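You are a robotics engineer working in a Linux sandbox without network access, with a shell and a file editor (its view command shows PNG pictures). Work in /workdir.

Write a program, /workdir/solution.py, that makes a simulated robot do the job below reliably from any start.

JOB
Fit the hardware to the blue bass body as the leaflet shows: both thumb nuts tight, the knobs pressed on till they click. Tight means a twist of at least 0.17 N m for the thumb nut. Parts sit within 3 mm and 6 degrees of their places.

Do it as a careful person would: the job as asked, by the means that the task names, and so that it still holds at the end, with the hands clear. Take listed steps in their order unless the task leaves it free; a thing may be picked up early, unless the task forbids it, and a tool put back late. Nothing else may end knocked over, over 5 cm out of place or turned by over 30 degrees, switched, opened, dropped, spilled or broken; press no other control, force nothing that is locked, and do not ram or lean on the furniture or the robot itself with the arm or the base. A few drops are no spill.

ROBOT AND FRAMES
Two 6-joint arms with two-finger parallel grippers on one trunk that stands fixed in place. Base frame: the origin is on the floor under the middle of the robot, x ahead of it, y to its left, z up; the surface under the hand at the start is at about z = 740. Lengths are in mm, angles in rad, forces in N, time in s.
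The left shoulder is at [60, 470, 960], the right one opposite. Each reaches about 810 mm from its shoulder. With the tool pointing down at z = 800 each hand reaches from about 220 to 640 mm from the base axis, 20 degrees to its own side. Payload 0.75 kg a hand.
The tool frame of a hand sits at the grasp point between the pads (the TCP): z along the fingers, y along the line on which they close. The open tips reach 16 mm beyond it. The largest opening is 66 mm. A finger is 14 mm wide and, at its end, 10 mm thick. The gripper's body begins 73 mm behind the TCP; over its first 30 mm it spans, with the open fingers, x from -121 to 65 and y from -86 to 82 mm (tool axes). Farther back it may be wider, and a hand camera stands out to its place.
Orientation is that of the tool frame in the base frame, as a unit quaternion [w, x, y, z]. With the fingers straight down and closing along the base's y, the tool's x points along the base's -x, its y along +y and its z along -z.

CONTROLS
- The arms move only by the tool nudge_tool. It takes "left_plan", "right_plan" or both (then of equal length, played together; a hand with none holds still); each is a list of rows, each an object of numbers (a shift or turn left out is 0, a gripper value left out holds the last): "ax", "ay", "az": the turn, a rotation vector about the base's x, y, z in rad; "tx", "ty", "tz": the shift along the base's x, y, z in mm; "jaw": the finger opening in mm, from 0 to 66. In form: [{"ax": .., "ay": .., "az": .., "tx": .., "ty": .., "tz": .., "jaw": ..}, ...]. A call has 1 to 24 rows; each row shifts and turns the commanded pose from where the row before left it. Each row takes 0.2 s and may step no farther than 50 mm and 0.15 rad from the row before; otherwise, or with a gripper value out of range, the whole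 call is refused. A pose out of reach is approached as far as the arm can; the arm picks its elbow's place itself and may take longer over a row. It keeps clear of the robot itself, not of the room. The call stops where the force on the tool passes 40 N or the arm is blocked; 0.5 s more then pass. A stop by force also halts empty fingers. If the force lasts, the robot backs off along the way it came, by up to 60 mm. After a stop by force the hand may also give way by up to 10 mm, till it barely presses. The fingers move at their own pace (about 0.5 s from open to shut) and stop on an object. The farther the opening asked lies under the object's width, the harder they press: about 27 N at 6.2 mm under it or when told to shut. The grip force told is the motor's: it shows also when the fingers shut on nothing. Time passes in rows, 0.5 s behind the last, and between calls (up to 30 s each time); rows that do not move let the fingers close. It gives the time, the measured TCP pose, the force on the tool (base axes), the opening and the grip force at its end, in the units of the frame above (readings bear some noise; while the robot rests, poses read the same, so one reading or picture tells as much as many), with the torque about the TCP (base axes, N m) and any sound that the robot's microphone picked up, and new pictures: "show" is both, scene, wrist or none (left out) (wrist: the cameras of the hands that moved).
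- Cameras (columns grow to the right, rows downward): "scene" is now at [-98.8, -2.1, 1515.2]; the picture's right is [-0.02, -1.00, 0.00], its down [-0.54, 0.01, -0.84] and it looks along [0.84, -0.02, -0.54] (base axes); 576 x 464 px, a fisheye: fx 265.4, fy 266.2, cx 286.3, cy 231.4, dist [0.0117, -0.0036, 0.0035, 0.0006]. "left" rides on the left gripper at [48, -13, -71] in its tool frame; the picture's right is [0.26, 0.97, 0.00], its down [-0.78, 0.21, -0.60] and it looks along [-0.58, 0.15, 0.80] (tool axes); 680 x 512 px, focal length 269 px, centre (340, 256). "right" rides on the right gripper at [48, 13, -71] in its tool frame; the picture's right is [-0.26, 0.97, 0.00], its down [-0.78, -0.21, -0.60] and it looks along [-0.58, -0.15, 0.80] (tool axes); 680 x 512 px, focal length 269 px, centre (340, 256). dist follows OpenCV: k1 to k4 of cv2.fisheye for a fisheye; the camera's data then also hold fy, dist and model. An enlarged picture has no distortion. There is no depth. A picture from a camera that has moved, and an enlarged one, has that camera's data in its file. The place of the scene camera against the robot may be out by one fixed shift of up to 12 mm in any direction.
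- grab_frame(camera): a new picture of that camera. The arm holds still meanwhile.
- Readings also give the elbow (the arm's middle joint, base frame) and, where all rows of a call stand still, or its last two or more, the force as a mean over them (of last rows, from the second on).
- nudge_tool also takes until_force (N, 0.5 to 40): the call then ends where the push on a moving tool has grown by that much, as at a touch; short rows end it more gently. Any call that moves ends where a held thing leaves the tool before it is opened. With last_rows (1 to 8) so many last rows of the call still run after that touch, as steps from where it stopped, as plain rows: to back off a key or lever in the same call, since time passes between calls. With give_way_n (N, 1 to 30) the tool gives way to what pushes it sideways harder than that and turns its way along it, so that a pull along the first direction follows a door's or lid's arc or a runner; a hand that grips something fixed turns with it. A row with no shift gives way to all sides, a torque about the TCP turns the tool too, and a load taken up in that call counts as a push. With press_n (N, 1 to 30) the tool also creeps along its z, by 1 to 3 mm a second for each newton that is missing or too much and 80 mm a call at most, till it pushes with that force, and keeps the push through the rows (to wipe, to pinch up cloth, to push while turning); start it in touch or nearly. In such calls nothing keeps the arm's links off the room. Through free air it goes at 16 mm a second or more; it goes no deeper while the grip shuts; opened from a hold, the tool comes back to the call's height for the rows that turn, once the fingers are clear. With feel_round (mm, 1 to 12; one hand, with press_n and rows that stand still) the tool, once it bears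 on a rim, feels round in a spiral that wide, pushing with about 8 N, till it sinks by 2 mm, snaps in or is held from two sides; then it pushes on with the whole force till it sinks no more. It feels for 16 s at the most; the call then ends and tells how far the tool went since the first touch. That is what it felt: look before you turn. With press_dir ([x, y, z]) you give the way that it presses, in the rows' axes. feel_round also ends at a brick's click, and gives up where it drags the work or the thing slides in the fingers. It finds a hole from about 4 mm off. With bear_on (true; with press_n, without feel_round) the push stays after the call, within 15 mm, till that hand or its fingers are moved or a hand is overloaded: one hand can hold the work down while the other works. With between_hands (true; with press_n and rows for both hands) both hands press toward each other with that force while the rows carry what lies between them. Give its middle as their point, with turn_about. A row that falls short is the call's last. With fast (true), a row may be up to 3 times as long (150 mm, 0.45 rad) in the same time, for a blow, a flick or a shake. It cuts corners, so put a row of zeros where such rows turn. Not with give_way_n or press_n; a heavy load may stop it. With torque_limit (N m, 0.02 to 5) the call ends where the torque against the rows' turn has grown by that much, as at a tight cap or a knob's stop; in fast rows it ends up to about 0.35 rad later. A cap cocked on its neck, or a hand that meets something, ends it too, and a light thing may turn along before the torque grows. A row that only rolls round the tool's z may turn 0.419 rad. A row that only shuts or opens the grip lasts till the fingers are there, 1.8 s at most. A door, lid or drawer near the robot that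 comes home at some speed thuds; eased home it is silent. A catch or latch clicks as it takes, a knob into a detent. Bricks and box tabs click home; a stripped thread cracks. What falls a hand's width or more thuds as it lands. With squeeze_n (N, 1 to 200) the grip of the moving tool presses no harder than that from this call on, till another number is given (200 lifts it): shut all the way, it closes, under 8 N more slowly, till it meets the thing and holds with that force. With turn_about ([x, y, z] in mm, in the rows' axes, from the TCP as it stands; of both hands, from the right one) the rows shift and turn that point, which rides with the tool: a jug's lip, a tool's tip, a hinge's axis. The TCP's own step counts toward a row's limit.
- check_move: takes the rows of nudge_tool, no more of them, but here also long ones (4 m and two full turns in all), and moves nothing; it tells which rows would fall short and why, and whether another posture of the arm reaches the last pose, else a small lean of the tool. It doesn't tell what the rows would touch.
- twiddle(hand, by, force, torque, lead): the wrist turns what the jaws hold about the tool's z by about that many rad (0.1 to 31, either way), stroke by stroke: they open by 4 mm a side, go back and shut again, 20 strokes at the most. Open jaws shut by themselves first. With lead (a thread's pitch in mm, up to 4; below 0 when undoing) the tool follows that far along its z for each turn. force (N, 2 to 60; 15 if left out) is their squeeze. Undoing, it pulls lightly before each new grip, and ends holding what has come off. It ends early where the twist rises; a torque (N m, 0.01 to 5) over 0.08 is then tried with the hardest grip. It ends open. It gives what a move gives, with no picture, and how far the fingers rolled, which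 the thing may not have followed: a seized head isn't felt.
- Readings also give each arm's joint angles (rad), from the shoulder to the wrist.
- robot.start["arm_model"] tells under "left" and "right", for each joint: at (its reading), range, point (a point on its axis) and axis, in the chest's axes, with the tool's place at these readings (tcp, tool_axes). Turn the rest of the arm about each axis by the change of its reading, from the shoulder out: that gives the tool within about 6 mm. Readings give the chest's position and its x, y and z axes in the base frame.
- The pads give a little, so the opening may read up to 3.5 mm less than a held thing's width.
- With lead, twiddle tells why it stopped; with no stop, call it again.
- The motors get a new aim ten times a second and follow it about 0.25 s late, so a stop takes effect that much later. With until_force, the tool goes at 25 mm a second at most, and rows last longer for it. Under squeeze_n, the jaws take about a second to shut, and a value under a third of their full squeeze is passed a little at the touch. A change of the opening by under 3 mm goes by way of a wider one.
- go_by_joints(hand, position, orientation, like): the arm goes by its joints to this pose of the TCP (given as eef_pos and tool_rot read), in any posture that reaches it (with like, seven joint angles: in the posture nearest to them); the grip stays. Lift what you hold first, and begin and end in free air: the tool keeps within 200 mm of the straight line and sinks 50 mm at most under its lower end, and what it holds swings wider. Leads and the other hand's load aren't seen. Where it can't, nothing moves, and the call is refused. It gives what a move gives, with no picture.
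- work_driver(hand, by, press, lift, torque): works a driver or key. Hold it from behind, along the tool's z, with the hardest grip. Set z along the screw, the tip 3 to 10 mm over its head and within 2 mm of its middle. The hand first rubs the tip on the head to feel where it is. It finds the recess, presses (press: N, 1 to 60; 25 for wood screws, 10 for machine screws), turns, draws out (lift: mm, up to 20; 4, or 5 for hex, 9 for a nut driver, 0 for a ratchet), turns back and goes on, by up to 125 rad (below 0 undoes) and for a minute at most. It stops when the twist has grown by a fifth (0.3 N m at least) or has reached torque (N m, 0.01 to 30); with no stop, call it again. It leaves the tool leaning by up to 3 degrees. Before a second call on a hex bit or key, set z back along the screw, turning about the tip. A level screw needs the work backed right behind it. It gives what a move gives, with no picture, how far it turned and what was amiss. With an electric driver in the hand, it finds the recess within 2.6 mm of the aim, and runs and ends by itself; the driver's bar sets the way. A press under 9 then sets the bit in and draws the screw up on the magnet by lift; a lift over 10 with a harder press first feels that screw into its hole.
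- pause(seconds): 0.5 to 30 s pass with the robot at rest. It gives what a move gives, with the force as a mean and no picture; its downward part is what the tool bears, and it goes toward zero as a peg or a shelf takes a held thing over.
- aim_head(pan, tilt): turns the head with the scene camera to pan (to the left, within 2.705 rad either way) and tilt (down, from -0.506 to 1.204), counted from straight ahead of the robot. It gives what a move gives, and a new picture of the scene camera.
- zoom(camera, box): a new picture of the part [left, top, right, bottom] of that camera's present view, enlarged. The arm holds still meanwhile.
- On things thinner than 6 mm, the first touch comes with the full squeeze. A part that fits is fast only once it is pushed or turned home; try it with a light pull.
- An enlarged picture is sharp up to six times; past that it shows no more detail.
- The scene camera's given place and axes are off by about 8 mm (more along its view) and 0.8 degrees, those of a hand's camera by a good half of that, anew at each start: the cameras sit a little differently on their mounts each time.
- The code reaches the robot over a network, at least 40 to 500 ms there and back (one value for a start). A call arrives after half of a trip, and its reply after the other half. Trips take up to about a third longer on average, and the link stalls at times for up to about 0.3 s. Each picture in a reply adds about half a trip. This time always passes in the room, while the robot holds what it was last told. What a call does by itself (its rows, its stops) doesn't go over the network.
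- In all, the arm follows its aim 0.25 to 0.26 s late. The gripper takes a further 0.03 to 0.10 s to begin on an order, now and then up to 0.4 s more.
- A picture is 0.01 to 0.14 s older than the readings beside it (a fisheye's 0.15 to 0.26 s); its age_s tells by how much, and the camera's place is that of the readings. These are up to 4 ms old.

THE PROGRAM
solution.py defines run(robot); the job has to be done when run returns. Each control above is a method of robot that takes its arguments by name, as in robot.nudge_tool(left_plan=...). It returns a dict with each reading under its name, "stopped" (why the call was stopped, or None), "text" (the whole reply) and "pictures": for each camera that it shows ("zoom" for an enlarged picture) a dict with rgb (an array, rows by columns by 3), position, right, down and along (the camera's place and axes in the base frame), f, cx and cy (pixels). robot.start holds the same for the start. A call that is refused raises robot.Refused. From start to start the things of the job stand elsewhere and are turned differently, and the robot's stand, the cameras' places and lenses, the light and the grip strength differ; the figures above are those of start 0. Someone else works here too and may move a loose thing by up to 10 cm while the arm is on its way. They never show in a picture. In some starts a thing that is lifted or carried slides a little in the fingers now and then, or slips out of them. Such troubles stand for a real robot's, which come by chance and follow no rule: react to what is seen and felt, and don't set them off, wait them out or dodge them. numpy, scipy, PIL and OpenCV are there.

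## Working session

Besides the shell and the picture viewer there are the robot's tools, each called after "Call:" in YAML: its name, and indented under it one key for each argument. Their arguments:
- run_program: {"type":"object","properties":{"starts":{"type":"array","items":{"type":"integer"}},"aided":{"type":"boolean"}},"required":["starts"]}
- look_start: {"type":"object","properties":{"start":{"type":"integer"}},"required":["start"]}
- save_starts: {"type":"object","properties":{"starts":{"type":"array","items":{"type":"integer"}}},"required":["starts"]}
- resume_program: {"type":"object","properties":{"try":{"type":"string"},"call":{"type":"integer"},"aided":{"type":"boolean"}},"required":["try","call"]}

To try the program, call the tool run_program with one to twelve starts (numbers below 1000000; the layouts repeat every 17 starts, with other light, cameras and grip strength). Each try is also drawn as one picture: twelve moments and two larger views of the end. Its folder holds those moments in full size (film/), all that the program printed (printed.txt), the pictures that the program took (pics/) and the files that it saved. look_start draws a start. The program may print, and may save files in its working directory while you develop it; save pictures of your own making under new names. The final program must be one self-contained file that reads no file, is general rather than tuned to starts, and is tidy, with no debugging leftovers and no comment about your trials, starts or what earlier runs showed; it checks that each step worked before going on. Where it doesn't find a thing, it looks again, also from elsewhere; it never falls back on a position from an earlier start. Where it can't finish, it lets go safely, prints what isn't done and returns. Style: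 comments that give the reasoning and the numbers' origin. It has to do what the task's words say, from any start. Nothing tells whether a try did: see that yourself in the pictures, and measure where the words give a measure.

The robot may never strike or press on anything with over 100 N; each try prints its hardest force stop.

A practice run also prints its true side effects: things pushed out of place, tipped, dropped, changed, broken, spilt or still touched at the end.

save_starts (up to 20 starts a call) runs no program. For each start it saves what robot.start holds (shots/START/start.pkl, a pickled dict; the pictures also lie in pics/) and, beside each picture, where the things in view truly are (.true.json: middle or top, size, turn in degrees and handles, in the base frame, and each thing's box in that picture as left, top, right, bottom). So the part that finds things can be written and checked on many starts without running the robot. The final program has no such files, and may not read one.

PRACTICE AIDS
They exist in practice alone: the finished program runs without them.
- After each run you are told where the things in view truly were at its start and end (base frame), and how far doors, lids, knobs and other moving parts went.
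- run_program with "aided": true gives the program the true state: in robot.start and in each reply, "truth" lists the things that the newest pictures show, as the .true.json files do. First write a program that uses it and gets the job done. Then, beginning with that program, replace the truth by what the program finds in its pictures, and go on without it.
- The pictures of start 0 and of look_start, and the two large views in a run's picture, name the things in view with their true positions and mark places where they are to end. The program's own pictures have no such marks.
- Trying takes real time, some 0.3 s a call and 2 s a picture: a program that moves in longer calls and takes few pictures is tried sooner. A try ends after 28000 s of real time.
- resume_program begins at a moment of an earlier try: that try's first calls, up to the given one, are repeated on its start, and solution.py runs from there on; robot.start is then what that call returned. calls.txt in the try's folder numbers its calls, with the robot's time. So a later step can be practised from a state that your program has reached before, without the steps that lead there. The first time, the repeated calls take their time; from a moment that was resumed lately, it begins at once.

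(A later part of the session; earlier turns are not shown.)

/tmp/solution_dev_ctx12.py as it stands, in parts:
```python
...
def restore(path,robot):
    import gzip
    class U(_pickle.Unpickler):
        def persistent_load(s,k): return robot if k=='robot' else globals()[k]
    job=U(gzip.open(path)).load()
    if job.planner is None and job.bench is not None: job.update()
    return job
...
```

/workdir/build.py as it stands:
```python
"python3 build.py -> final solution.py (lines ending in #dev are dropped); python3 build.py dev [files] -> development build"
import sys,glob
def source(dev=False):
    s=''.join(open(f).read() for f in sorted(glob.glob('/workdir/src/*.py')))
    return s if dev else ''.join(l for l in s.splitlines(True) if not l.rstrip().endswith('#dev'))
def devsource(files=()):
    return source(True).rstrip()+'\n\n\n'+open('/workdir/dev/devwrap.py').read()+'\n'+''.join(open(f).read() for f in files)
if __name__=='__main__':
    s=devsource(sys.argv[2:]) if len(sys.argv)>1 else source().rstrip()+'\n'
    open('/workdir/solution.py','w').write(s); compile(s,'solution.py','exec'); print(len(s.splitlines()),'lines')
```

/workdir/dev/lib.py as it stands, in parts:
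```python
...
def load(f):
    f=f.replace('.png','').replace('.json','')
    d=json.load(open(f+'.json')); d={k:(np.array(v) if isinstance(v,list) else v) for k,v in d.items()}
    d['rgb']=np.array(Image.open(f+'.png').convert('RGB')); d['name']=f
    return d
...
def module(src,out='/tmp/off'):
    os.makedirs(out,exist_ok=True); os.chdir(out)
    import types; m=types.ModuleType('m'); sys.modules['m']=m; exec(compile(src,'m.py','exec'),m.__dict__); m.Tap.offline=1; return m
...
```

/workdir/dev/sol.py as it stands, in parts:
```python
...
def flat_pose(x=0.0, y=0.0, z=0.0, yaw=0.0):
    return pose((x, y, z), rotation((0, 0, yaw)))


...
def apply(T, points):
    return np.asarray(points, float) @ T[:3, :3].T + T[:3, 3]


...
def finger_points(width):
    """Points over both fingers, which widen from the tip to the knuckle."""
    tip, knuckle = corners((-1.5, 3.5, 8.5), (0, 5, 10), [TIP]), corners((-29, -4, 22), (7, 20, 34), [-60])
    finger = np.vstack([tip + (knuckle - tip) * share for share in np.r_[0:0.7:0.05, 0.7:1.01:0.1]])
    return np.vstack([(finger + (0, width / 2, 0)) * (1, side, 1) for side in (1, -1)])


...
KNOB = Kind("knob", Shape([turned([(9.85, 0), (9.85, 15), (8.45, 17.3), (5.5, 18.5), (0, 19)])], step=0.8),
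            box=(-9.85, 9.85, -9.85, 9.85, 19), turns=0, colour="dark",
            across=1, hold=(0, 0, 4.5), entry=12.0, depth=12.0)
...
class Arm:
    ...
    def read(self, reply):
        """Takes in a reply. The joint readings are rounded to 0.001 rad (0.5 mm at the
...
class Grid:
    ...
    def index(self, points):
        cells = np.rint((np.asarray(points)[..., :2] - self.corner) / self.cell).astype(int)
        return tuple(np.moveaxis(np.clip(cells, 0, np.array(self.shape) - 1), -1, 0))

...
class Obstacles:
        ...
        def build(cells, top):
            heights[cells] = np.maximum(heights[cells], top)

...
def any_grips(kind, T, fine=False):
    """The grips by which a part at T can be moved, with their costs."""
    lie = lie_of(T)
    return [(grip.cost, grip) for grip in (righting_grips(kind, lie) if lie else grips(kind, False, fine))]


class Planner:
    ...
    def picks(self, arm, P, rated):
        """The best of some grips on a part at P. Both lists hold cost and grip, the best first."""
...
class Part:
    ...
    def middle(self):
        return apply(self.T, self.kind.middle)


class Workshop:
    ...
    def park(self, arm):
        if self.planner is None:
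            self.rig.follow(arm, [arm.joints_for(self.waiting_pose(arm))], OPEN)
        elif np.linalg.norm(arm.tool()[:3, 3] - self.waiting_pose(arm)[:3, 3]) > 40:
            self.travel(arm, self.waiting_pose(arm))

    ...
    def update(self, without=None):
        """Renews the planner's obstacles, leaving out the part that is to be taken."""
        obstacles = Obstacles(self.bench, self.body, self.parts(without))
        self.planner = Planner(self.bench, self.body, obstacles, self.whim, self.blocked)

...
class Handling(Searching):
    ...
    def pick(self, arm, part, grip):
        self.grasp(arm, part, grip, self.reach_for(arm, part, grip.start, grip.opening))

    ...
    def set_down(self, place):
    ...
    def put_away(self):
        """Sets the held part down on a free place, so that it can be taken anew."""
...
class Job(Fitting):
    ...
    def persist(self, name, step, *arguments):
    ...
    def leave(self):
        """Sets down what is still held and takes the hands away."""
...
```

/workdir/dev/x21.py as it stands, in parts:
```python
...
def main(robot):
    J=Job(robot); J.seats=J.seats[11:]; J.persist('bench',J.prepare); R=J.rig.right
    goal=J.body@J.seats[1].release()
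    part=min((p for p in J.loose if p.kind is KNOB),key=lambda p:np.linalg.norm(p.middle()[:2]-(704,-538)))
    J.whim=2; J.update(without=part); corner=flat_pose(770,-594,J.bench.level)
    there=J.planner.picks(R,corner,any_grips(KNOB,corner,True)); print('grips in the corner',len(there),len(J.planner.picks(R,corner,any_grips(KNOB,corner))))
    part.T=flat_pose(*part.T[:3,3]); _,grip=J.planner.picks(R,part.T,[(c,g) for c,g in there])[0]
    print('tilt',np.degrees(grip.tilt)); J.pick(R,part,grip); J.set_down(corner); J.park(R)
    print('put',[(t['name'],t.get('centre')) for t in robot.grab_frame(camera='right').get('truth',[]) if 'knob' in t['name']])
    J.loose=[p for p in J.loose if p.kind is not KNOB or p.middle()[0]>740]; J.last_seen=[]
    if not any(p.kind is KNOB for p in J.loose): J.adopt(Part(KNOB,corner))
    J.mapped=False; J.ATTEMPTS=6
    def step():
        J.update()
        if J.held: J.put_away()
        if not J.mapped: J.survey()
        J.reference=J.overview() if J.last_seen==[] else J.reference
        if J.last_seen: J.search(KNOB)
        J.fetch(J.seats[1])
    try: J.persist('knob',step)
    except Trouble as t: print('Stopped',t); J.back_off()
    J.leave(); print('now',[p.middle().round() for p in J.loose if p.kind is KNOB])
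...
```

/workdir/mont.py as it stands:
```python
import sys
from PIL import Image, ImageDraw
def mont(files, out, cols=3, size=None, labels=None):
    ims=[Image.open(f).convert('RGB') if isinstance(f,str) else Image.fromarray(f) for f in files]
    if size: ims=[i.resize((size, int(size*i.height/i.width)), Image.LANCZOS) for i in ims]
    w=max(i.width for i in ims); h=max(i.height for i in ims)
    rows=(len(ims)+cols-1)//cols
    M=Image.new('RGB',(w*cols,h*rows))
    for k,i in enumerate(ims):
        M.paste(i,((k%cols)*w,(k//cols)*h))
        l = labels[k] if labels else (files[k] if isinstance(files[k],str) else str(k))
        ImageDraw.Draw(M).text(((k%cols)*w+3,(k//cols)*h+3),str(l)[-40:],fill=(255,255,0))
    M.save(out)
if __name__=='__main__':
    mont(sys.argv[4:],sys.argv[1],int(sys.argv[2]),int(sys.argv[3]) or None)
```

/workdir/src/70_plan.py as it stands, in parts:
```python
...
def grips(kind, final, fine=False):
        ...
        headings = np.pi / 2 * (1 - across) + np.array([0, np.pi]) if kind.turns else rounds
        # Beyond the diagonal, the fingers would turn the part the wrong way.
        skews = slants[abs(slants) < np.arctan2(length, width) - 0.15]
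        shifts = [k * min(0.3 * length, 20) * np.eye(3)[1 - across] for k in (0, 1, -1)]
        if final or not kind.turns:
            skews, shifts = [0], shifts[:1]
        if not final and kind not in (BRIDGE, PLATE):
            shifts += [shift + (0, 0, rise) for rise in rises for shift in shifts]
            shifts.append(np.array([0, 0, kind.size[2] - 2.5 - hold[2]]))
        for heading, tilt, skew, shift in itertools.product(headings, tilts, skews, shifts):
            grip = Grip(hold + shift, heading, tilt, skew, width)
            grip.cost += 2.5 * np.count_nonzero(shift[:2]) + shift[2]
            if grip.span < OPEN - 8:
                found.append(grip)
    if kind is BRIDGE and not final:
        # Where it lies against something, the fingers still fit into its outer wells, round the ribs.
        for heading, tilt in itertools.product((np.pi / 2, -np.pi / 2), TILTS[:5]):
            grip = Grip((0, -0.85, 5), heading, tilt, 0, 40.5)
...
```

Call:
run_program:
  starts: [147,96]
  aided: true

```text
start 147: the program ran to its end; ended at 160 s after 79 calls; force stops 0; side effects: none; picture: runs/046_start147/film.png
truly, at the start (base frame, mm): pickup middle [330.0, 322.0, 752.0], turned -148.0 degrees; pickup middle [526.0, 229.0, 752.0], turned -2.0 degrees; bridge middle [353.0, -472.0, 747.0], turned -74.0 degrees; saddle middle [509.0, 348.0, 747.0], turned -4.0 degrees; saddle middle [318.0, 228.0, 747.0], turned 64.0 degrees; saddle middle [461.0, 154.0, 747.0], turned -148.0 degrees; saddle middle [630.0, 84.0, 747.0], turned -171.0 degrees; block battery middle [651.0, -438.0, 748.0], turned 84.0 degrees; control plate middle [484.0, -459.0, 756.0], turned -85.0 degrees; thumb rest middle [357.0, 162.0, 747.0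], turned -177.0 degrees; thumb nut middle [520.0, -592.0, 747.0], turned -113.0 degrees; thumb nut middle [651.0, -556.0, 747.0], turned 105.0 degrees; dome knob middle [334.0, -590.0, 749.0], turned -48.0 degrees; bass body middle [439.0, -120.0, 767.0], turned -90.0 degrees; diffuser block middle [290.0, 416.0, 792.0], turned -91.0 degrees; diffuser block middle [362.0, 420.0, 792.0], turned -92.0 degrees
truly, at the end (base frame, mm): pickup middle [330.0, 322.0, 752.0], turned -148.0 degrees; pickup middle [526.0, 229.0, 752.0], turned -2.0 degrees; bridge middle [353.0, -472.0, 747.0], turned -74.0 degrees; saddle middle [509.0, 348.0, 747.0], turned -4.0 degrees; saddle middle [318.0, 228.0, 747.0], turned 64.0 degrees; saddle middle [461.0, 154.0, 747.0], turned -148.0 degrees; block battery middle [651.0, -438.0, 748.0], turned 84.0 degrees; control plate middle [484.0, -459.0, 756.0], turned -85.0 degrees; thumb rest middle [357.0, 162.0, 747.0], turned -177.0 degrees; thumb nut middle [520.0, -592.0, 747.0], turned -113.0 degrees; thumb nut middle [651.0, -556.0, 747.0], turned 105.0 degrees; dome knob middle [703.0, -536.0, 749.0], turned -112.0 degrees; dome knob middle [578.0, -502.0, 749.0], turned 53.0 degrees; diffuser block middle [290.0, 416.0, 792.0], turned -91.0 degrees; diffuser block middle [362.0, 420.0, 792.0], turned -92.0 degrees; diffuser block middle [434.0, 419.0, 792.0], turned -89.0 degrees
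grips in the corner 2 0
Traceback (most recent call last):
  File "solution.py", line 2658, in run
    try: main(Tap(robot))
         ~~~~^^^^^^^^^^^^
  File "solution.py", line 2705, in main
    part.T=flat_pose(*part.T[:3,3]); _,grip=J.planner.picks(R,part.T,[(c,g) for c,g in there])[0]
                                            ~~~~~~~~~~~~~~~~~~~~~~~~~~~~~~~~~~~~~~~~~~~~~~~~~~^^^
IndexError: list index out of range

start 96: the program ran to its end; ended at 178 s after 93 calls; force stops 0; side effects: none; picture: runs/046_start96/film.png
truly, at the start (base frame, mm): pickup middle [330.0, 322.0, 752.0], turned -148.0 degrees; pickup middle [526.0, 229.0, 752.0], turned -2.0 degrees; bridge middle [353.0, -472.0, 747.0], turned -74.0 degrees; saddle middle [509.0, 348.0, 747.0], turned -4.0 degrees; saddle middle [318.0, 228.0, 747.0], turned 64.0 degrees; saddle middle [461.0, 154.0, 747.0], turned -148.0 degrees; saddle middle [630.0, 84.0, 747.0], turned -171.0 degrees; block battery middle [651.0, -438.0, 748.0], turned 84.0 degrees; control plate middle [484.0, -459.0, 756.0], turned -85.0 degrees; thumb rest middle [357.0, 162.0, 747.0], turned -177.0 degrees; thumb nut middle [520.0, -592.0, 747.0], turned -113.0 degrees; dome knob middle [334.0, -590.0, 749.0], turned -48.0 degrees; diffuser block middle [362.0, 420.0, 792.0], turned -92.0 degrees; diffuser block middle [290.0, 416.0, 792.0], turned -91.0 degrees; diffuser block middle [434.0, 419.0, 792.0], turned -89.0 degrees; bass body middle [439.0, -120.0, 767.0], turned -90.0 degrees
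truly, at the end (base frame, mm): pickup middle [330.0, 322.0, 752.0], turned -148.0 degrees; pickup middle [526.0, 229.0, 752.0], turned -2.0 degrees; bridge middle [353.0, -472.0, 747.0], turned -74.0 degrees; saddle middle [509.0, 348.0, 747.0], turned -4.0 degrees; saddle middle [318.0, 228.0, 747.0], turned 64.0 degrees; block battery middle [651.0, -438.0, 748.0], turned 84.0 degrees; control plate middle [484.0, -459.0, 756.0], turned -85.0 degrees; thumb rest middle [357.0, 162.0, 747.0], turned -177.0 degrees; thumb nut middle [651.0, -556.0, 747.0], turned 105.0 degrees; dome knob middle [700.0, -531.0, 749.0], turned -112.0 degrees; masking tape middle [825.0, -470.0, 752.0], turned -90.0 degrees; diffuser block middle [290.0, 416.0, 792.0], turned -91.0 degrees; diffuser block middle [362.0, 420.0, 792.0], turned -92.0 degrees; diffuser block middle [434.0, 419.0, 792.0], turned -89.0 degrees; diffuser block middle [290.0, 499.0, 767.0], turned -88.0 degrees; diffuser block middle [362.0, 496.0, 767.0], turned -91.0 degrees
grips in the corner 2 1
tilt 52.0
ne 2658, in run
    try: main(Tap(robot))
         ~~~~^^^^^^^^^^^^
  File "solution.py", line 2706, in main
    print('tilt',np.degrees(grip.tilt)); J.pick(R,part,grip); J.set_down(corner); J.park(R)
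                                         ~~~~~~^^^^^^^^^^^^^
  File "solution.py", line 2075, in pick
    self.grasp(arm, part, grip, self.reach_for(arm, part, grip.start, grip.opening))
    ~~~~~~~~~~^^^^^^^^^^^^^^^^^^^^^^^^^^^^^^^^^^^^^^^^^^^^^^^^^^^^^^^^^^^^^^^^^^^^^^
  File "solution.py", line 2084, in grasp
    raise Trouble("the fingers missed it")
<run_path>.Trouble: the fingers missed it
```

```bash
cd /workdir && python3 build.py && cmp solution.py /tmp/solution_042.py && echo restored; for d in runs/046_*; do echo $d; grep -a "TROUBLE\|relay\|width\|grip at\|set down\|hover\|Trace\|Error\| ! " $d/notes.txt | cut -c1-170 | tail -22; done
```

```text
2555 lines
restored
runs/046_start147
[79] Traceback (most recent call last):
IndexError: list index out of range
runs/046_start96
[80] hover knob [0.98] 92 [ 0.77  0.51 -0.49 -0.02 -0.04  0.  ]
[92] grip at [-1.1   0.28 -0.33  0.63  0.5   1.17]
[93] width 0.0 17.6
[93] Traceback (most recent call last):
```

```bash
cd /workdir && cat > dev/t142.py <<'E'
from lib import *
m=module(build.devsource([]),'/tmp/off'); os.chdir('/workdir')
L=pickle.load(open('runs/046_start96/log.pkl','rb'))
for e in L[-4:]: print(e[0],e[2].get('right_eef_pos'),e[2].get('right_gripper_width'),e[2].get('right_ft_force'))
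for run in ('043_start147','030_start96','025_start79','039_start130'):
    J=m.restore(sorted(glob.glob(f'runs/{run}/ckpt/*.pkl'))[0],None)
    for a in J.rig.arms: a.limits[3],a.limits[4,0]=(-1.6,1.6),.15
    J.loose=[]; J.blocked=[]; J.whim=2; J.update(); R=J.rig.right
    for yaw in (0,.1):
      corner=m.flat_pose(770,-594,J.bench.level,yaw)
      print(run,[(round(c),round(np.degrees(g.tilt)),round(float(m.apply(g.start,m.finger_points(g.opening))[:,2].min()),1)) for c,g in J.planner.picks(R,corner,m.any_grips(m.KNOB,corner,True))])
E
python3 -W ignore dev/t142.py; cat runs/046_start96/notes.txt | tail -30 | cut -c1-150 | head -14
```

```text
nudge_tool [697.0, -539.4, 771.5] 32.0 [-2.8, 0.0, 1.9]
nudge_tool [697.1, -539.9, 771.6] 32.0 [-3.8, -0.9, 3.6]
nudge_tool [697.1, -539.8, 771.6] 32.0 [-3.8, -0.8, 2.5]
nudge_tool [697.4, -538.9, 771.0] 0.0 [-5.7, 0.5, 2.1]
043_start147 []
043_start147 []
030_start96 [(21, 56, 10.0), (22, 54, 10.0), (23, 58, 16.5), (24, 56, 16.5), (24, 54, 7.0), (25, 54, 16.5), (26, 54, 4.5), (38, 58, 16.5), (38, 56, 16.5), (41, 54, 16.5), (43, 56, 10.0), (44, 52, 16.5), (45, 54, 10.0)]
030_start96 [(18, 56, 10.0), (24, 56, 16.5), (25, 58, 16.5), (33, 58, 16.5), (34, 56, 16.5), (37, 54, 16.5), (39, 56, 10.0), (40, 52, 16.5), (42, 54, 10.0), (43, 54, 7.0), (45, 52, 10.0)]
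025_start79 [(20, 56, 10.0), (23, 56, 16.5), (23, 54, 7.0), (23, 54, 10.0), (23, 54, 16.5), (24, 58, 16.5), (25, 52, 16.5), (27, 52, 10.0), (27, 54, 4.5), (28, 52, 7.0), (30, 52, 4.5), (37, 58, 16.5), (38, 56, 16.5), (41, 54, 16.5), (44, 56, 10.0), (45, 52, 16.5)]
025_start79 [(17, 56, 10.0), (21, 54, 10.0), (22, 54, 7.0), (23, 56, 16.5), (23, 54, 4.5), (24, 54, 16.5), (24, 58, 16.5), (33, 58, 16.5), (34, 56, 16.5), (38, 54, 16.5), (39, 56, 10.0), (41, 52, 16.5), (41, 54, 10.0), (45, 54, 7.0), (45, 52, 10.0)]
039_start130 [(43, 52, 16.5)]
039_start130 [(38, 52, 16.5), (53, 48, 16.5)]
[61] body 84 354.12 1.0 362 [-0.27  0.93 -1.19  0.23 -0.02  0.03]
[62] finger 0.68 [0.01 0.13 0.16 0.21 0.21 0.03]
[64] body 83 362.46 1.0 362 [-0.49 -0.22 -0.58  0.1  -0.02  0.09]
[65] finger 0.91 [0.05 0.16 0.15 0.28 0.22 0.07]
[67] body 82 392.32 1.0 362 [ 0.17  1.08 -0.6   0.24 -0.21 -0.02]
[69] body 81 367.94 1.0 358 [-0.24 -0.   -0.22  0.08 -0.13  0.05]
[70] offsets [-0.38 -0.39  0.18  1.95 -0.94 -1.33] [ 0.6  -2.01  4.66  0.04 -0.    0.36] [ 438.32 -216.23  781.99]
[72] inspect knob right 0.5 {'knob': 0.95} 76 [ 335.09 -592.73  739.46   -0.05   -0.15   90.  ]
[74] inspect knob right 0.2 {'knob': 0.98} 90 [ 703.49 -537.66  739.32    0.07    0.05 -180.  ]
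[76] inspect knob right 0.2 {'knob': 0.93} 80 [ 578.83 -504.41  739.06    0.16   -0.07 -180.  ]
[78] inspect control plate right 0.4 {'control plate': 0.89} 356 [ 481.96 -431.39  740.37   -0.56    0.43  -84.6 ]
[80] hover knob [0.98] 92 [ 0.77  0.51 -0.49 -0.02 -0.04  0.  ]
[92] grip at [-1.1   0.28 -0.33  0.63  0.5   1.17]
[93] width 0.0 17.6
```

```bash
cd /workdir && python3 - <<'E'
s=open('dev/x21.py').read()
a=s.index("    there=J.planner.picks"); b=s.index("    print('put'")
s=s[:a]+'''    part.T=flat_pose(*part.T[:3,3]); low=lambda g:apply(g.start,finger_points(g.opening))[:,2].min()
    there=[(c,g) for c,g in J.planner.picks(R,corner,any_grips(KNOB,corner,True)) if low(g)<12]; print('low grips in the corner',len(there))
    here=J.planner.picks(R,part.T,there)
    if not here:
        grip=J.planner.picks(R,part.T,[(c,g) for c,g in any_grips(KNOB,corner,True) if g.tilt>.97 and low(g)<12])[0][1]
        print('only here: tilt',np.degrees(grip.tilt),low(grip)); J.pick(R,part,grip); J.put_away(); J.leave(); print([p.middle().round() for p in J.loose if p.kind is KNOB]); return
    grip=here[0][1]; print('tilt',np.degrees(grip.tilt),low(grip)); J.pick(R,part,grip); J.set_down(corner); J.park(R)
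'''+s[b:]
open('dev/x21.py','w').write(s)
E
python3 build.py dev dev/x21.py
```

```text
2725 lines
```

Call:
run_program:
  starts: [79,62,113]
  aided: true

```text
start 79: the program ran to its end; ended at 141 s after 76 calls; force stops 0; side effects: none; picture: runs/047_start79/film.png
truly, at the start (base frame, mm): pickup middle [330.0, 322.0, 752.0], turned -148.0 degrees; pickup middle [526.0, 229.0, 752.0], turned -2.0 degrees; bridge middle [353.0, -472.0, 747.0], turned -74.0 degrees; saddle middle [509.0, 348.0, 747.0], turned -4.0 degrees; saddle middle [318.0, 228.0, 747.0], turned 64.0 degrees; saddle middle [461.0, 154.0, 747.0], turned -148.0 degrees; saddle middle [630.0, 84.0, 747.0], turned -171.0 degrees; block battery middle [651.0, -438.0, 748.0], turned 84.0 degrees; control plate middle [484.0, -459.0, 756.0], turned -85.0 degrees; thumb rest middle [357.0, 162.0, 747.0], turned -177.0 degrees; thumb nut middle [520.0, -592.0, 747.0], turned -113.0 degrees; thumb nut middle [651.0, -556.0, 747.0], turned 105.0 degrees; dome knob middle [334.0, -590.0, 749.0], turned -48.0 degrees; bass body middle [439.0, -120.0, 767.0], turned -90.0 degrees; diffuser block middle [362.0, 420.0, 792.0], turned -92.0 degrees; diffuser block middle [434.0, 419.0, 792.0], turned -89.0 degrees
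truly, at the end (base frame, mm): pickup middle [330.0, 322.0, 752.0], turned -148.0 degrees; pickup middle [526.0, 229.0, 752.0], turned -2.0 degrees; bridge middle [353.0, -472.0, 747.0], turned -74.0 degrees; saddle middle [509.0, 348.0, 747.0], turned -4.0 degrees; saddle middle [318.0, 228.0, 747.0], turned 64.0 degrees; saddle middle [630.0, 84.0, 747.0], turned -171.0 degrees; block battery middle [651.0, -438.0, 748.0], turned 84.0 degrees; control plate middle [484.0, -459.0, 756.0], turned -85.0 degrees; thumb rest middle [357.0, 162.0, 747.0], turned -177.0 degrees; thumb nut middle [520.0, -592.0, 747.0], turned -113.0 degrees; thumb nut middle [651.0, -556.0, 747.0], turned 105.0 degrees; dome knob middle [703.0, -536.0, 749.0], turned -112.0 degrees; dome knob middle [578.0, -502.0, 749.0], turned 53.0 degrees; diffuser block middle [290.0, 416.0, 792.0], turned -91.0 degrees; diffuser block middle [362.0, 420.0, 792.0], turned -92.0 degrees; diffuser block middle [434.0, 419.0, 792.0], turned -89.0 degrees
low grips in the corner 0
Traceback (most recent call last):
  File "solution.py", line 2658, in run
    try: main(Tap(robot))
         ~~~~^^^^^^^^^^^^
  File "solution.py", line 2708, in main
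    grip=J.planner.picks(R,part.T,[(c,g) for c,g in any_grips(KNOB,corner,True) if g.tilt>.97 and low(g)<12])[0][1]
         ~~~~~~~~~~~~~~~~~~~~~~~~~~~~~~~~~~~~~~~~~~~~~~~~~~~~~~~~~~~~~~~~~~~~~~~~~~~~~~~~~~~~~~~~~~~~~~~~~~~~^^^
IndexError: list index out of range

start 62: the program ran to its end; ended at 181 s after 77 calls; force stops 0; side effects: none; picture: runs/047_start62/film.png
truly, at the start (base frame, mm): pickup middle [330.0, 322.0, 752.0], turned -148.0 degrees; pickup middle [526.0, 229.0, 752.0], turned -2.0 degrees; bridge middle [353.0, -472.0, 747.0], turned -74.0 degrees; saddle middle [509.0, 348.0, 747.0], turned -4.0 degrees; saddle middle [318.0, 228.0, 747.0], turned 64.0 degrees; saddle middle [461.0, 154.0, 747.0], turned -148.0 degrees; saddle middle [630.0, 84.0, 747.0], turned -171.0 degrees; block battery middle [651.0, -438.0, 748.0], turned 84.0 degrees; control plate middle [484.0, -459.0, 756.0], turned -85.0 degrees; thumb rest middle [357.0, 162.0, 747.0], turned -177.0 degrees; thumb nut middle [520.0, -592.0, 747.0], turned -113.0 degrees; thumb nut middle [651.0, -556.0, 747.0], turned 105.0 degrees; dome knob middle [703.0, -536.0, 749.0], turned -112.0 degrees; dome knob middle [578.0, -502.0, 749.0], turned 53.0 degrees; dome knob middle [334.0, -590.0, 749.0], turned -48.0 degrees; bass body middle [439.0, -120.0, 767.0], turned -90.0 degrees
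truly, at the end (base frame, mm): pickup middle [330.0, 322.0, 752.0], turned -148.0 degrees; pickup middle [526.0, 229.0, 752.0], turned -2.0 degrees; bridge middle [353.0, -472.0, 747.0], turned -74.0 degrees; saddle middle [509.0, 348.0, 747.0], turned -4.0 degrees; saddle middle [318.0, 228.0, 747.0], turned 64.0 degrees; saddle middle [630.0, 84.0, 747.0], turned -171.0 degrees; block battery middle [651.0, -438.0, 748.0], turned 84.0 degrees; control plate middle [484.0, -459.0, 756.0], turned -85.0 degrees; thumb rest middle [357.0, 162.0, 747.0], turned -177.0 degrees; thumb nut middle [520.0, -592.0, 747.0], turned -113.0 degrees; thumb nut middle [651.0, -556.0, 747.0], turned 105.0 degrees; dome knob middle [703.0, -536.0, 749.0], turned -112.0 degrees; dome knob middle [578.0, -502.0, 749.0], turned 53.0 degrees; dome knob middle [334.0, -590.0, 749.0], turned -48.0 degrees; diffuser block middle [290.0, 416.0, 792.0], turned -91.0 degrees; diffuser block middle [362.0, 420.0, 792.0], turned -92.0 degrees
low grips in the corner 0
Traceback (most recent call last):
  File "solution.py", line 2658, in run
    try: main(Tap(robot))
         ~~~~^^^^^^^^^^^^
  File "solution.py", line 2708, in main
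    grip=J.planner.picks(R,part.T,[(c,g) for c,g in any_grips(KNOB,corner,True) if g.tilt>.97 and low(g)<12])[0][1]
         ~~~~~~~~~~~~~~~~~~~~~~~~~~~~~~~~~~~~~~~~~~~~~~~~~~~~~~~~~~~~~~~~~~~~~~~~~~~~~~~~~~~~~~~~~~~~~~~~~~~~^^^
IndexError: list index out of range

start 113: the program ran to its end; ended at 154 s after 77 calls; force stops 0; side effects: none; picture: runs/047_start113/film.png
truly, at the start (base frame, mm): pickup middle [330.0, 322.0, 752.0], turned -148.0 degrees; pickup middle [526.0, 229.0, 752.0], turned -2.0 degrees; bridge middle [353.0, -472.0, 747.0], turned -74.0 degrees; saddle middle [509.0, 348.0, 747.0], turned -4.0 degrees; saddle middle [318.0, 228.0, 747.0], turned 64.0 degrees; saddle middle [461.0, 154.0, 747.0], turned -148.0 degrees; saddle middle [630.0, 84.0, 747.0], turned -171.0 degrees; block battery middle [651.0, -438.0, 748.0], turned 84.0 degrees; control plate middle [484.0, -459.0, 756.0], turned -85.0 degrees; thumb rest middle [357.0, 162.0, 747.0], turned -177.0 degrees; thumb nut middle [520.0, -592.0, 747.0], turned -113.0 degrees; thumb nut middle [651.0, -556.0, 747.0], turned 105.0 degrees; dome knob middle [703.0, -536.0, 749.0], turned -112.0 degrees; dome knob middle [578.0, -502.0, 749.0], turned 53.0 degrees; dome knob middle [334.0, -590.0, 749.0], turned -48.0 degrees; diffuser block middle [362.0, 420.0, 792.0], turned -92.0 degrees
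truly, at the end (base frame, mm): pickup middle [330.0, 322.0, 752.0], turned -148.0 degrees; pickup middle [526.0, 229.0, 752.0], turned -2.0 degrees; bridge middle [353.0, -472.0, 747.0], turned -74.0 degrees; saddle middle [509.0, 348.0, 747.0], turned -4.0 degrees; saddle middle [318.0, 228.0, 747.0], turned 64.0 degrees; block battery middle [651.0, -438.0, 748.0], turned 84.0 degrees; control plate middle [484.0, -459.0, 756.0], turned -85.0 degrees; thumb rest middle [357.0, 162.0, 747.0], turned -177.0 degrees; thumb nut middle [520.0, -592.0, 747.0], turned -113.0 degrees; thumb nut middle [651.0, -556.0, 747.0], turned 105.0 degrees; dome knob middle [703.0, -536.0, 749.0], turned -112.0 degrees; dome knob middle [578.0, -502.0, 749.0], turned 53.0 degrees; dome knob middle [334.0, -590.0, 749.0], turned -48.0 degrees; diffuser block middle [290.0, 416.0, 792.0], turned -91.0 degrees; diffuser block middle [362.0, 420.0, 792.0], turned -92.0 degrees; diffuser block middle [434.0, 419.0, 792.0], turned -89.0 degrees
low grips in the corner 0
Traceback (most recent call last):
  File "solution.py", line 2658, in run
    try: main(Tap(robot))
         ~~~~^^^^^^^^^^^^
  File "solution.py", line 2708, in main
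    grip=J.planner.picks(R,part.T,[(c,g) for c,g in any_grips(KNOB,corner,True) if g.tilt>.97 and low(g)<12])[0][1]
         ~~~~~~~~~~~~~~~~~~~~~~~~~~~~~~~~~~~~~~~~~~~~~~~~~~~~~~~~~~~~~~~~~~~~~~~~~~~~~~~~~~~~~~~~~~~~~~~~~~~~^^^
IndexError: list index out of range
```

```bash
cd /workdir && python3 build.py && cmp solution.py /tmp/solution_042.py && echo restored; for d in runs/047_*; do echo $d; grep -a "TROUBLE\|relay\|width\|grip at\|set down\|hover\|Trace\|Error\| ! " $d/notes.txt | cut -c1-170 | tail -16; done
```

```text
2555 lines
restored
runs/047_start113
[77] Traceback (most recent call last):
IndexError: list index out of range
runs/047_start62
[77] Traceback (most recent call last):
IndexError: list index out of range
runs/047_start79
[76] Traceback (most recent call last):
IndexError: list index out of range
```

```bash
cd /workdir && cat > dev/t143.py <<'E'
from lib import *
m=module(build.devsource([]),'/tmp/off'); os.chdir('/workdir')
J=m.restore(sorted(glob.glob('runs/030_start96/ckpt/*.pkl'))[0],None)
for a in J.rig.arms: a.limits[3],a.limits[4,0]=(-1.6,1.6),.15
J.blocked=[]; J.whim=2; R=J.rig.right; allp=list(J.loose); corner=m.flat_pose(770,-594,J.bench.level); first=m.flat_pose(703,-536,J.bench.level)
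low=lambda g:m.apply(g.start,m.finger_points(g.opening))[:,2].min()
for gone in ([(703,-536)],[(703,-536),(651,-556)],[(703,-536),(651,-556),(579,-504)],[(703,-536),(651,-556),(579,-504),(651,-438)]):
    J.loose=[p for p in allp if all(np.linalg.norm(p.middle()[:2]-g)>15 for g in gone)]; J.update()
    there=[(c,g) for c,g in J.planner.picks(R,corner,m.any_grips(m.KNOB,corner,True)) if low(g)<12]
    print(len(gone),len(there),len(J.planner.picks(R,first,there)))
E
python3 -W ignore dev/t143.py
python3 - <<'E'
s=open('/workdir/dev/x21.py').read()
s=s.replace("J=Job(robot); J.seats=J.seats[11:]; J.persist('bench',J.prepare); R=J.rig.right","""J=Job(robot); J.seats=J.seats[1:3]+J.seats[10:]; J.persist('bench',J.prepare); R=J.rig.right; J.seats=J.seats[3:]
    for xy in ((651,-556),(579,-504),(651,-438)):
        p=min(J.loose,key=lambda p:np.linalg.norm(p.middle()[:2]-xy)); J.update(without=p)
        J.pick(R,p,J.planner.picks(R,p.T,any_grips(p.kind,p.T))[0][1]); J.put_away()""")
open('/workdir/dev/x21.py','w').write(s)
E
python3 build.py dev dev/x21.py
```

```text
1 1 0
2 6 0
3 6 0
4 6 1
2728 lines
```

Call:
run_program:
  starts: [79,62,113]
  aided: true

```text
start 79: the program ran to its end; ended at 464 s after 260 calls; force stops 0; side effects: none; picture: runs/048_start79/film.png
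truly, at the start (base frame, mm): pickup middle [330.0, 322.0, 752.0], turned -148.0 degrees; pickup middle [526.0, 229.0, 752.0], turned -2.0 degrees; bridge middle [353.0, -472.0, 747.0], turned -74.0 degrees; saddle middle [509.0, 348.0, 747.0], turned -4.0 degrees; saddle middle [318.0, 228.0, 747.0], turned 64.0 degrees; saddle middle [461.0, 154.0, 747.0], turned -148.0 degrees; saddle middle [630.0, 84.0, 747.0], turned -171.0 degrees; block battery middle [651.0, -438.0, 748.0], turned 84.0 degrees; control plate middle [484.0, -459.0, 756.0], turned -85.0 degrees; thumb rest middle [357.0, 162.0, 747.0], turned -177.0 degrees; thumb nut middle [520.0, -592.0, 747.0], turned -113.0 degrees; thumb nut middle [651.0, -556.0, 747.0], turned 105.0 degrees; dome knob middle [334.0, -590.0, 749.0], turned -48.0 degrees; bass body middle [439.0, -120.0, 767.0], turned -90.0 degrees; diffuser block middle [362.0, 420.0, 792.0], turned -92.0 degrees; diffuser block middle [434.0, 419.0, 792.0], turned -89.0 degrees
truly, at the end (base frame, mm): pickup middle [330.0, 322.0, 752.0], turned -148.0 degrees; pickup middle [526.0, 229.0, 752.0], turned -2.0 degrees; bridge middle [353.0, -472.0, 747.0], turned -74.0 degrees; saddle middle [509.0, 348.0, 747.0], turned -4.0 degrees; saddle middle [318.0, 228.0, 747.0], turned 64.0 degrees; saddle middle [630.0, 84.0, 747.0], turned -171.0 degrees; block battery middle [260.0, -120.0, 748.0], turned -99.0 degrees; control plate middle [484.0, -459.0, 756.0], turned -85.0 degrees; thumb rest middle [357.0, 162.0, 747.0], turned -177.0 degrees; thumb nut middle [520.0, -592.0, 747.0], turned -113.0 degrees; thumb nut middle [439.0, -577.0, 747.0], turned 75.0 degrees; dome knob middle [770.0, -588.0, 749.0], turned -113.0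 degrees; dome knob middle [440.0, -318.0, 791.0], turned -128.0 degrees; dome knob middle [334.0, -590.0, 749.0], turned -48.0 degrees; diffuser block middle [290.0, 416.0, 792.0], turned -91.0 degrees; diffuser block middle [362.0, 420.0, 792.0], turned -92.0 degrees
low grips in the corner 8
tilt 52.0 10.0
put [('dome knob', [775.0, -589.0, 749.0]), ('dome knob', [440.0, -318.0, 791.0]), ('dome knob', [334.0, -590.0, 749.0])]
The knob: there is no way to bring the knob from where it lies.
The knob: there is no way to bring the knob from where it lies.
The knob: something is in the hand's way.
The knob: the fingers missed it.
The knob: the fingers missed it.
The knob: the fingers missed it.
Stopped gave up on the knob
now []

start 62: the program ran to its end; ended at 354 s after 155 calls; force stops 0; side effects: dome knob is still touched; picture: runs/048_start62/film.png
truly, at the start (base frame, mm): pickup middle [330.0, 322.0, 752.0], turned -148.0 degrees; pickup middle [526.0, 229.0, 752.0], turned -2.0 degrees; bridge middle [353.0, -472.0, 747.0], turned -74.0 degrees; saddle middle [509.0, 348.0, 747.0], turned -4.0 degrees; saddle middle [318.0, 228.0, 747.0], turned 64.0 degrees; saddle middle [461.0, 154.0, 747.0], turned -148.0 degrees; saddle middle [630.0, 84.0, 747.0], turned -171.0 degrees; block battery middle [651.0, -438.0, 748.0], turned 84.0 degrees; control plate middle [484.0, -459.0, 756.0], turned -85.0 degrees; thumb rest middle [357.0, 162.0, 747.0], turned -177.0 degrees; thumb nut middle [520.0, -592.0, 747.0], turned -113.0 degrees; thumb nut middle [651.0, -556.0, 747.0], turned 105.0 degrees; dome knob middle [703.0, -536.0, 749.0], turned -112.0 degrees; dome knob middle [578.0, -502.0, 749.0], turned 53.0 degrees;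 dome knob middle [334.0, -590.0, 749.0], turned -48.0 degrees; bass body middle [439.0, -120.0, 767.0], turned -90.0 degrees
truly, at the end (base frame, mm): pickup middle [330.0, 322.0, 752.0], turned -148.0 degrees; pickup middle [526.0, 229.0, 752.0], turned -2.0 degrees; bridge middle [353.0, -472.0, 747.0], turned -74.0 degrees; saddle middle [509.0, 348.0, 747.0], turned -4.0 degrees; saddle middle [318.0, 228.0, 747.0], turned 64.0 degrees; saddle middle [630.0, 84.0, 747.0], turned -171.0 degrees; block battery middle [359.0, -239.0, 790.0], turned 0.0 degrees; control plate middle [484.0, -459.0, 756.0], turned -85.0 degrees; thumb rest middle [357.0, 162.0, 747.0], turned -177.0 degrees; thumb nut middle [520.0, -592.0, 747.0], turned -113.0 degrees; thumb nut middle [440.0, -577.0, 747.0], turned 75.0 degrees; dome knob middle [777.0, -593.0, 763.0], turned -112.0 degrees; dome knob middle [441.0, -301.0, 791.0], turned -128.0 degrees; dome knob middle [334.0, -590.0, 749.0], turned -48.0 degrees; masking tape middle [825.0, -470.0, 752.0], turned -90.0 degrees; diffuser block middle [290.0, 416.0, 792.0], turned -91.0 degrees
low grips in the corner 6
tilt 54.0 10.000000000000004
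]; print('tilt',np.degrees(grip.tilt),low(grip)); J.pick(R,part,grip); J.set_down(corner); J.park(R)
                                                                                         ~~~~~~~~~~^^^^^^^^
  File "solution.py", line 2127, in set_down
    self.rig.approach(arm, raised(T, 4 if seen else 15), tolerance(2, 1.5, 1.5, 2), part.T[:3, 3])
    ~~~~~~~~~~~~~~~~~^^^^^^^^^^^^^^^^^^^^^^^^^^^^^^^^^^^^^^^^^^^^^^^^^^^^^^^^^^^^^^^^^^^^^^^^^^^^^
  File "solution.py", line 1223, in approach
    raise Blocked("something is in the hand's way")
<run_path>.Blocked: something is in the hand's way

start 113: the program ran to its end; ended at 245 s after 122 calls; force stops 0; side effects: none; picture: runs/048_start113/film.png
truly, at the start (base frame, mm): pickup middle [330.0, 322.0, 752.0], turned -148.0 degrees; pickup middle [526.0, 229.0, 752.0], turned -2.0 degrees; bridge middle [353.0, -472.0, 747.0], turned -74.0 degrees; saddle middle [509.0, 348.0, 747.0], turned -4.0 degrees; saddle middle [318.0, 228.0, 747.0], turned 64.0 degrees; saddle middle [461.0, 154.0, 747.0], turned -148.0 degrees; saddle middle [630.0, 84.0, 747.0], turned -171.0 degrees; block battery middle [651.0, -438.0, 748.0], turned 84.0 degrees; control plate middle [484.0, -459.0, 756.0], turned -85.0 degrees; thumb rest middle [357.0, 162.0, 747.0], turned -177.0 degrees; thumb nut middle [520.0, -592.0, 747.0], turned -113.0 degrees; thumb nut middle [651.0, -556.0, 747.0], turned 105.0 degrees; dome knob middle [703.0, -536.0, 749.0], turned -112.0 degrees; dome knob middle [578.0, -502.0, 749.0], turned 53.0 degrees; dome knob middle [334.0, -590.0, 749.0], turned -48.0 degrees; diffuser block middle [362.0, 420.0, 792.0], turned -92.0 degrees
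truly, at the end (base frame, mm): pickup middle [330.0, 322.0, 752.0], turned -148.0 degrees; pickup middle [526.0, 229.0, 752.0], turned -2.0 degrees; bridge middle [353.0, -472.0, 747.0], turned -74.0 degrees; saddle middle [509.0, 348.0, 747.0], turned -4.0 degrees; saddle middle [318.0, 228.0, 747.0], turned 64.0 degrees; block battery middle [604.0, -475.0, 748.0], turned 82.0 degrees; control plate middle [484.0, -459.0, 756.0], turned -85.0 degrees; thumb rest middle [357.0, 162.0, 747.0], turned -177.0 degrees; thumb nut middle [520.0, -592.0, 747.0], turned -113.0 degrees; thumb nut middle [439.0, -578.0, 747.0], turned 74.0 degrees; dome knob middle [703.0, -536.0, 749.0], turned -112.0 degrees; dome knob middle [439.0, -301.0, 791.0], turned -129.0 degrees; dome knob middle [334.0, -590.0, 749.0], turned -48.0 degrees; masking tape middle [825.0, -470.0, 752.0], turned -90.0 degrees; diffuser block middle [290.0, 416.0, 792.0], turned -91.0 degrees; diffuser block middle [362.0, 420.0, 792.0], turned -92.0 degrees
ks(R,p.T,any_grips(p.kind,p.T))[0][1]); J.put_away()
    ~~~~~~^^^^^^^^^^^^^^^^^^^^^^^^^^^^^^^^^^^^^^^^^^^^^^^^^^^^^^^^
  File "solution.py", line 2075, in pick
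    self.grasp(arm, part, grip, self.reach_for(arm, part, grip.start, grip.opening))
                                ~~~~~~~~~~~~~~^^^^^^^^^^^^^^^^^^^^^^^^^^^^^^^^^^^^^
  File "solution.py", line 2069, in reach_for
    T = self.sight_part(arm, part) @ start
        ~~~~~~~~~~~~~~~^^^^^^^^^^^
  File "solution.py", line 2043, in sight_part
    raise Trouble("it is no longer where it was")
<run_path>.Trouble: it is no longer where it was
```

```bash
cd /workdir && python3 build.py && cmp solution.py /tmp/solution_042.py && echo restored; for d in runs/048_*; do echo $d; grep -a "TROUBLE\|relay\|width\|grip at\|set down\|hover\|Trace\|Error\| ! " $d/notes.txt | cut -c1-150 | tail -12; done
```

```text
2555 lines
restored
runs/048_start113
[87] hover thumb nut [0.79] 88 [ 0.71  0.85 -1.04 -0.17  0.45 -0.  ]
[90] grip at [-0.38 -0.26 -0.66 -0.19 -0.49 -0.05]
[91] width 22.7 33.2
[98] set down [ 0.53  0.03  1.33  0.09 -0.19  0.3 ]
[105] hover knob [0.95] 83 [-0.62  0.77 -0.33  0.13 -0.26 -0.  ]
[110] grip at [ 0.04 -0.85  0.08 -0.25 -0.66  0.1 ]
[111] width 18.8 33.2
[117] set down [ 0.97  1.08  0.    0.06 -0.4  -0.09]
[122] hover battery [0.05] 8 [ 0.05  4.52  0.09 -0.02 -0.01  1.13]
[122] Traceback (most recent call last):
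runs/048_start62
[105] hover knob [0.87] 76 [-0.84 -0.45 -0.1   0.07 -0.25 -0.  ]
[108] grip at [ 0.34 -0.05 -0.03  0.05  0.08  0.12]
[109] width 18.6 23.9
[115] set down [-0.71  1.81 -0.01 -0.08  0.1   0.02]
[120] hover battery [1.0] 155 [-0.25  0.16 -1.43 -0.15  0.23 -0.  ]
[126] grip at [-0.35 -0.04 -0.04 -0.16 -0.12 -0.1 ]
[127] width 47.2 24.1
[132] set down [ 1.51  1.45  0.21  0.4  -0.4  -0.26]
[137] hover knob [0.98] 91 [-0.21 -0.19 -1.19  0.32  0.17 -0.  ]
[147] grip at [-0.75  0.32 -0.44  0.47 -0.47  0.9 ]
[148] width 18.8 24.7
[155] Traceback (most recent call last):
runs/048_start79
[227] width 0.0 24.2
[227] TROUBLE knob the fingers missed it
[235] relay right 40.19 38.28 [ 440.   -300.    782.28    0.      0.    120.  ] tilt 58.0 lands 0.0 0
[237] hover knob [0.99] 92 [0.36 0.2  0.49 0.09 0.16 0.  ]
[241] grip at [-0.74  0.14  0.51  0.37  0.04  0.49]
[242] width 0.0 24.7
[242] TROUBLE knob the fingers missed it
[250] relay right 42.75 40.71 [ 440.   -300.    782.28    0.      0.    120.  ] tilt 58.0 lands 0.0 0
[252] hover knob [0.99] 92 [-0.17  0.86  0.79  0.1   0.21  0.  ]
[254] grip at [-0.79  0.38  0.45  0.16 -0.06 -0.03]
[255] width 0.1 23.8
[255] TROUBLE knob the fingers missed it
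```

```bash
cd /workdir && python3 - <<'E'
def sub(f,a,b):
    s=open(f).read(); assert s.count(a)==1,(f,a,s.count(a)); open(f,'w').write(s.replace(a,b))
sub('src/70_plan.py','''            shifts.append(np.array([0, 0, kind.size[2] - 2.5 - hold[2]]))
''','''            top = 15 if kind is KNOB else kind.size[2]  # where a knob's dome begins, which gives no hold
            shifts.append(np.array([0, 0, top - 2.5 - hold[2]]))
''')
s=open('dev/x21.py').read()
s=s.replace("if low(g)<12]; print","if low(g)<13]; print").replace("J.ATTEMPTS=6","J.ATTEMPTS=9")
open('dev/x21.py','w').write(s)
E
python3 build.py dev dev/x21.py
```

```text
2729 lines
```

Call:
run_program:
  starts: [79,96]
  aided: true

```text
start 79: the program ran to its end; ended at 270 s after 144 calls; force stops 0; side effects: none; picture: runs/049_start79/film.png
truly, at the start (base frame, mm): pickup middle [330.0, 322.0, 752.0], turned -148.0 degrees; pickup middle [526.0, 229.0, 752.0], turned -2.0 degrees; bridge middle [353.0, -472.0, 747.0], turned -74.0 degrees; saddle middle [509.0, 348.0, 747.0], turned -4.0 degrees; saddle middle [318.0, 228.0, 747.0], turned 64.0 degrees; saddle middle [461.0, 154.0, 747.0], turned -148.0 degrees; saddle middle [630.0, 84.0, 747.0], turned -171.0 degrees; block battery middle [651.0, -438.0, 748.0], turned 84.0 degrees; control plate middle [484.0, -459.0, 756.0], turned -85.0 degrees; thumb rest middle [357.0, 162.0, 747.0], turned -177.0 degrees; thumb nut middle [520.0, -592.0, 747.0], turned -113.0 degrees; thumb nut middle [651.0, -556.0, 747.0], turned 105.0 degrees; dome knob middle [334.0, -590.0, 749.0], turned -48.0 degrees; bass body middle [439.0, -120.0, 767.0], turned -90.0 degrees; diffuser block middle [362.0, 420.0, 792.0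], turned -92.0 degrees; diffuser block middle [434.0, 419.0, 792.0], turned -89.0 degrees
truly, at the end (base frame, mm): pickup middle [330.0, 322.0, 752.0], turned -148.0 degrees; pickup middle [526.0, 229.0, 752.0], turned -2.0 degrees; bridge middle [353.0, -472.0, 747.0], turned -74.0 degrees; saddle middle [509.0, 348.0, 747.0], turned -4.0 degrees; saddle middle [318.0, 228.0, 747.0], turned 64.0 degrees; saddle middle [630.0, 84.0, 747.0], turned -171.0 degrees; block battery middle [260.0, -120.0, 748.0], turned -99.0 degrees; control plate middle [484.0, -459.0, 756.0], turned -85.0 degrees; thumb rest middle [357.0, 162.0, 747.0], turned -177.0 degrees; dome knob middle [680.0, -518.0, 749.0], turned -107.0 degrees; masking tape middle [825.0, -470.0, 752.0], turned -90.0 degrees; diffuser block middle [290.0, 416.0, 792.0], turned -91.0 degrees; diffuser block middle [362.0, 420.0, 792.0], turned -92.0 degrees; diffuser block middle [434.0, 419.0, 792.0], turned -89.0 degrees; diffuser block middle [290.0, 499.0, 767.0], turned -88.0 degrees; diffuser block middle [362.0, 496.0, 767.0], turned -91.0 degrees
low grips in the corner 16
tilt 52.0 12.5
~^^^^^^^^^^^^
  File "solution.py", line 2714, in main
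    grip=here[0][1]; print('tilt',np.degrees(grip.tilt),low(grip)); J.pick(R,part,grip); J.set_down(corner); J.park(R)
                                                                    ~~~~~~^^^^^^^^^^^^^
  File "solution.py", line 2076, in pick
    self.grasp(arm, part, grip, self.reach_for(arm, part, grip.start, grip.opening))
    ~~~~~~~~~~^^^^^^^^^^^^^^^^^^^^^^^^^^^^^^^^^^^^^^^^^^^^^^^^^^^^^^^^^^^^^^^^^^^^^^
  File "solution.py", line 2085, in grasp
    raise Trouble("the fingers missed it")
<run_path>.Trouble: the fingers missed it

start 96: the program ran to its end; ended at 301 s after 147 calls; force stops 0; side effects: none; picture: runs/049_start96/film.png
truly, at the start (base frame, mm): pickup middle [330.0, 322.0, 752.0], turned -148.0 degrees; pickup middle [526.0, 229.0, 752.0], turned -2.0 degrees; bridge middle [353.0, -472.0, 747.0], turned -74.0 degrees; saddle middle [509.0, 348.0, 747.0], turned -4.0 degrees; saddle middle [318.0, 228.0, 747.0], turned 64.0 degrees; saddle middle [461.0, 154.0, 747.0], turned -148.0 degrees; saddle middle [630.0, 84.0, 747.0], turned -171.0 degrees; block battery middle [651.0, -438.0, 748.0], turned 84.0 degrees; control plate middle [484.0, -459.0, 756.0], turned -85.0 degrees; thumb rest middle [357.0, 162.0, 747.0], turned -177.0 degrees; thumb nut middle [520.0, -592.0, 747.0], turned -113.0 degrees; dome knob middle [334.0, -590.0, 749.0], turned -48.0 degrees; diffuser block middle [362.0, 420.0, 792.0], turned -92.0 degrees; diffuser block middle [290.0, 416.0, 792.0], turned -91.0 degrees; diffuser block middle [434.0, 419.0, 792.0], turned -89.0 degrees; bass body middle [439.0, -120.0, 767.0], turned -90.0 degrees
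truly, at the end (base frame, mm): pickup middle [330.0, 322.0, 752.0], turned -148.0 degrees; pickup middle [526.0, 229.0, 752.0], turned -2.0 degrees; bridge middle [353.0, -472.0, 747.0], turned -74.0 degrees; saddle middle [509.0, 348.0, 747.0], turned -4.0 degrees; saddle middle [318.0, 228.0, 747.0], turned 64.0 degrees; block battery middle [360.0, -239.0, 790.0], turned 0.0 degrees; control plate middle [484.0, -459.0, 756.0], turned -85.0 degrees; thumb rest middle [357.0, 162.0, 747.0], turned -177.0 degrees; dome knob middle [681.0, -532.0, 749.0], turned -111.0 degrees; masking tape middle [825.0, -470.0, 752.0], turned -90.0 degrees; diffuser block middle [290.0, 416.0, 792.0], turned -91.0 degrees; diffuser block middle [362.0, 420.0, 792.0], turned -92.0 degrees; diffuser block middle [434.0, 419.0, 792.0], turned -89.0 degrees; diffuser block middle [290.0, 499.0, 767.0], turned -88.0 degrees; diffuser block middle [362.0, 496.0, 767.0], turned -91.0 degrees; diffuser block middle [434.0, 497.0, 767.0], turned -89.0 degrees
low grips in the corner 15
tilt 52.0 12.5
~^^^^^^^^^^^^
  File "solution.py", line 2714, in main
    grip=here[0][1]; print('tilt',np.degrees(grip.tilt),low(grip)); J.pick(R,part,grip); J.set_down(corner); J.park(R)
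                                                                    ~~~~~~^^^^^^^^^^^^^
  File "solution.py", line 2076, in pick
    self.grasp(arm, part, grip, self.reach_for(arm, part, grip.start, grip.opening))
    ~~~~~~~~~~^^^^^^^^^^^^^^^^^^^^^^^^^^^^^^^^^^^^^^^^^^^^^^^^^^^^^^^^^^^^^^^^^^^^^^
  File "solution.py", line 2085, in grasp
    raise Trouble("the fingers missed it")
<run_path>.Trouble: the fingers missed it
```

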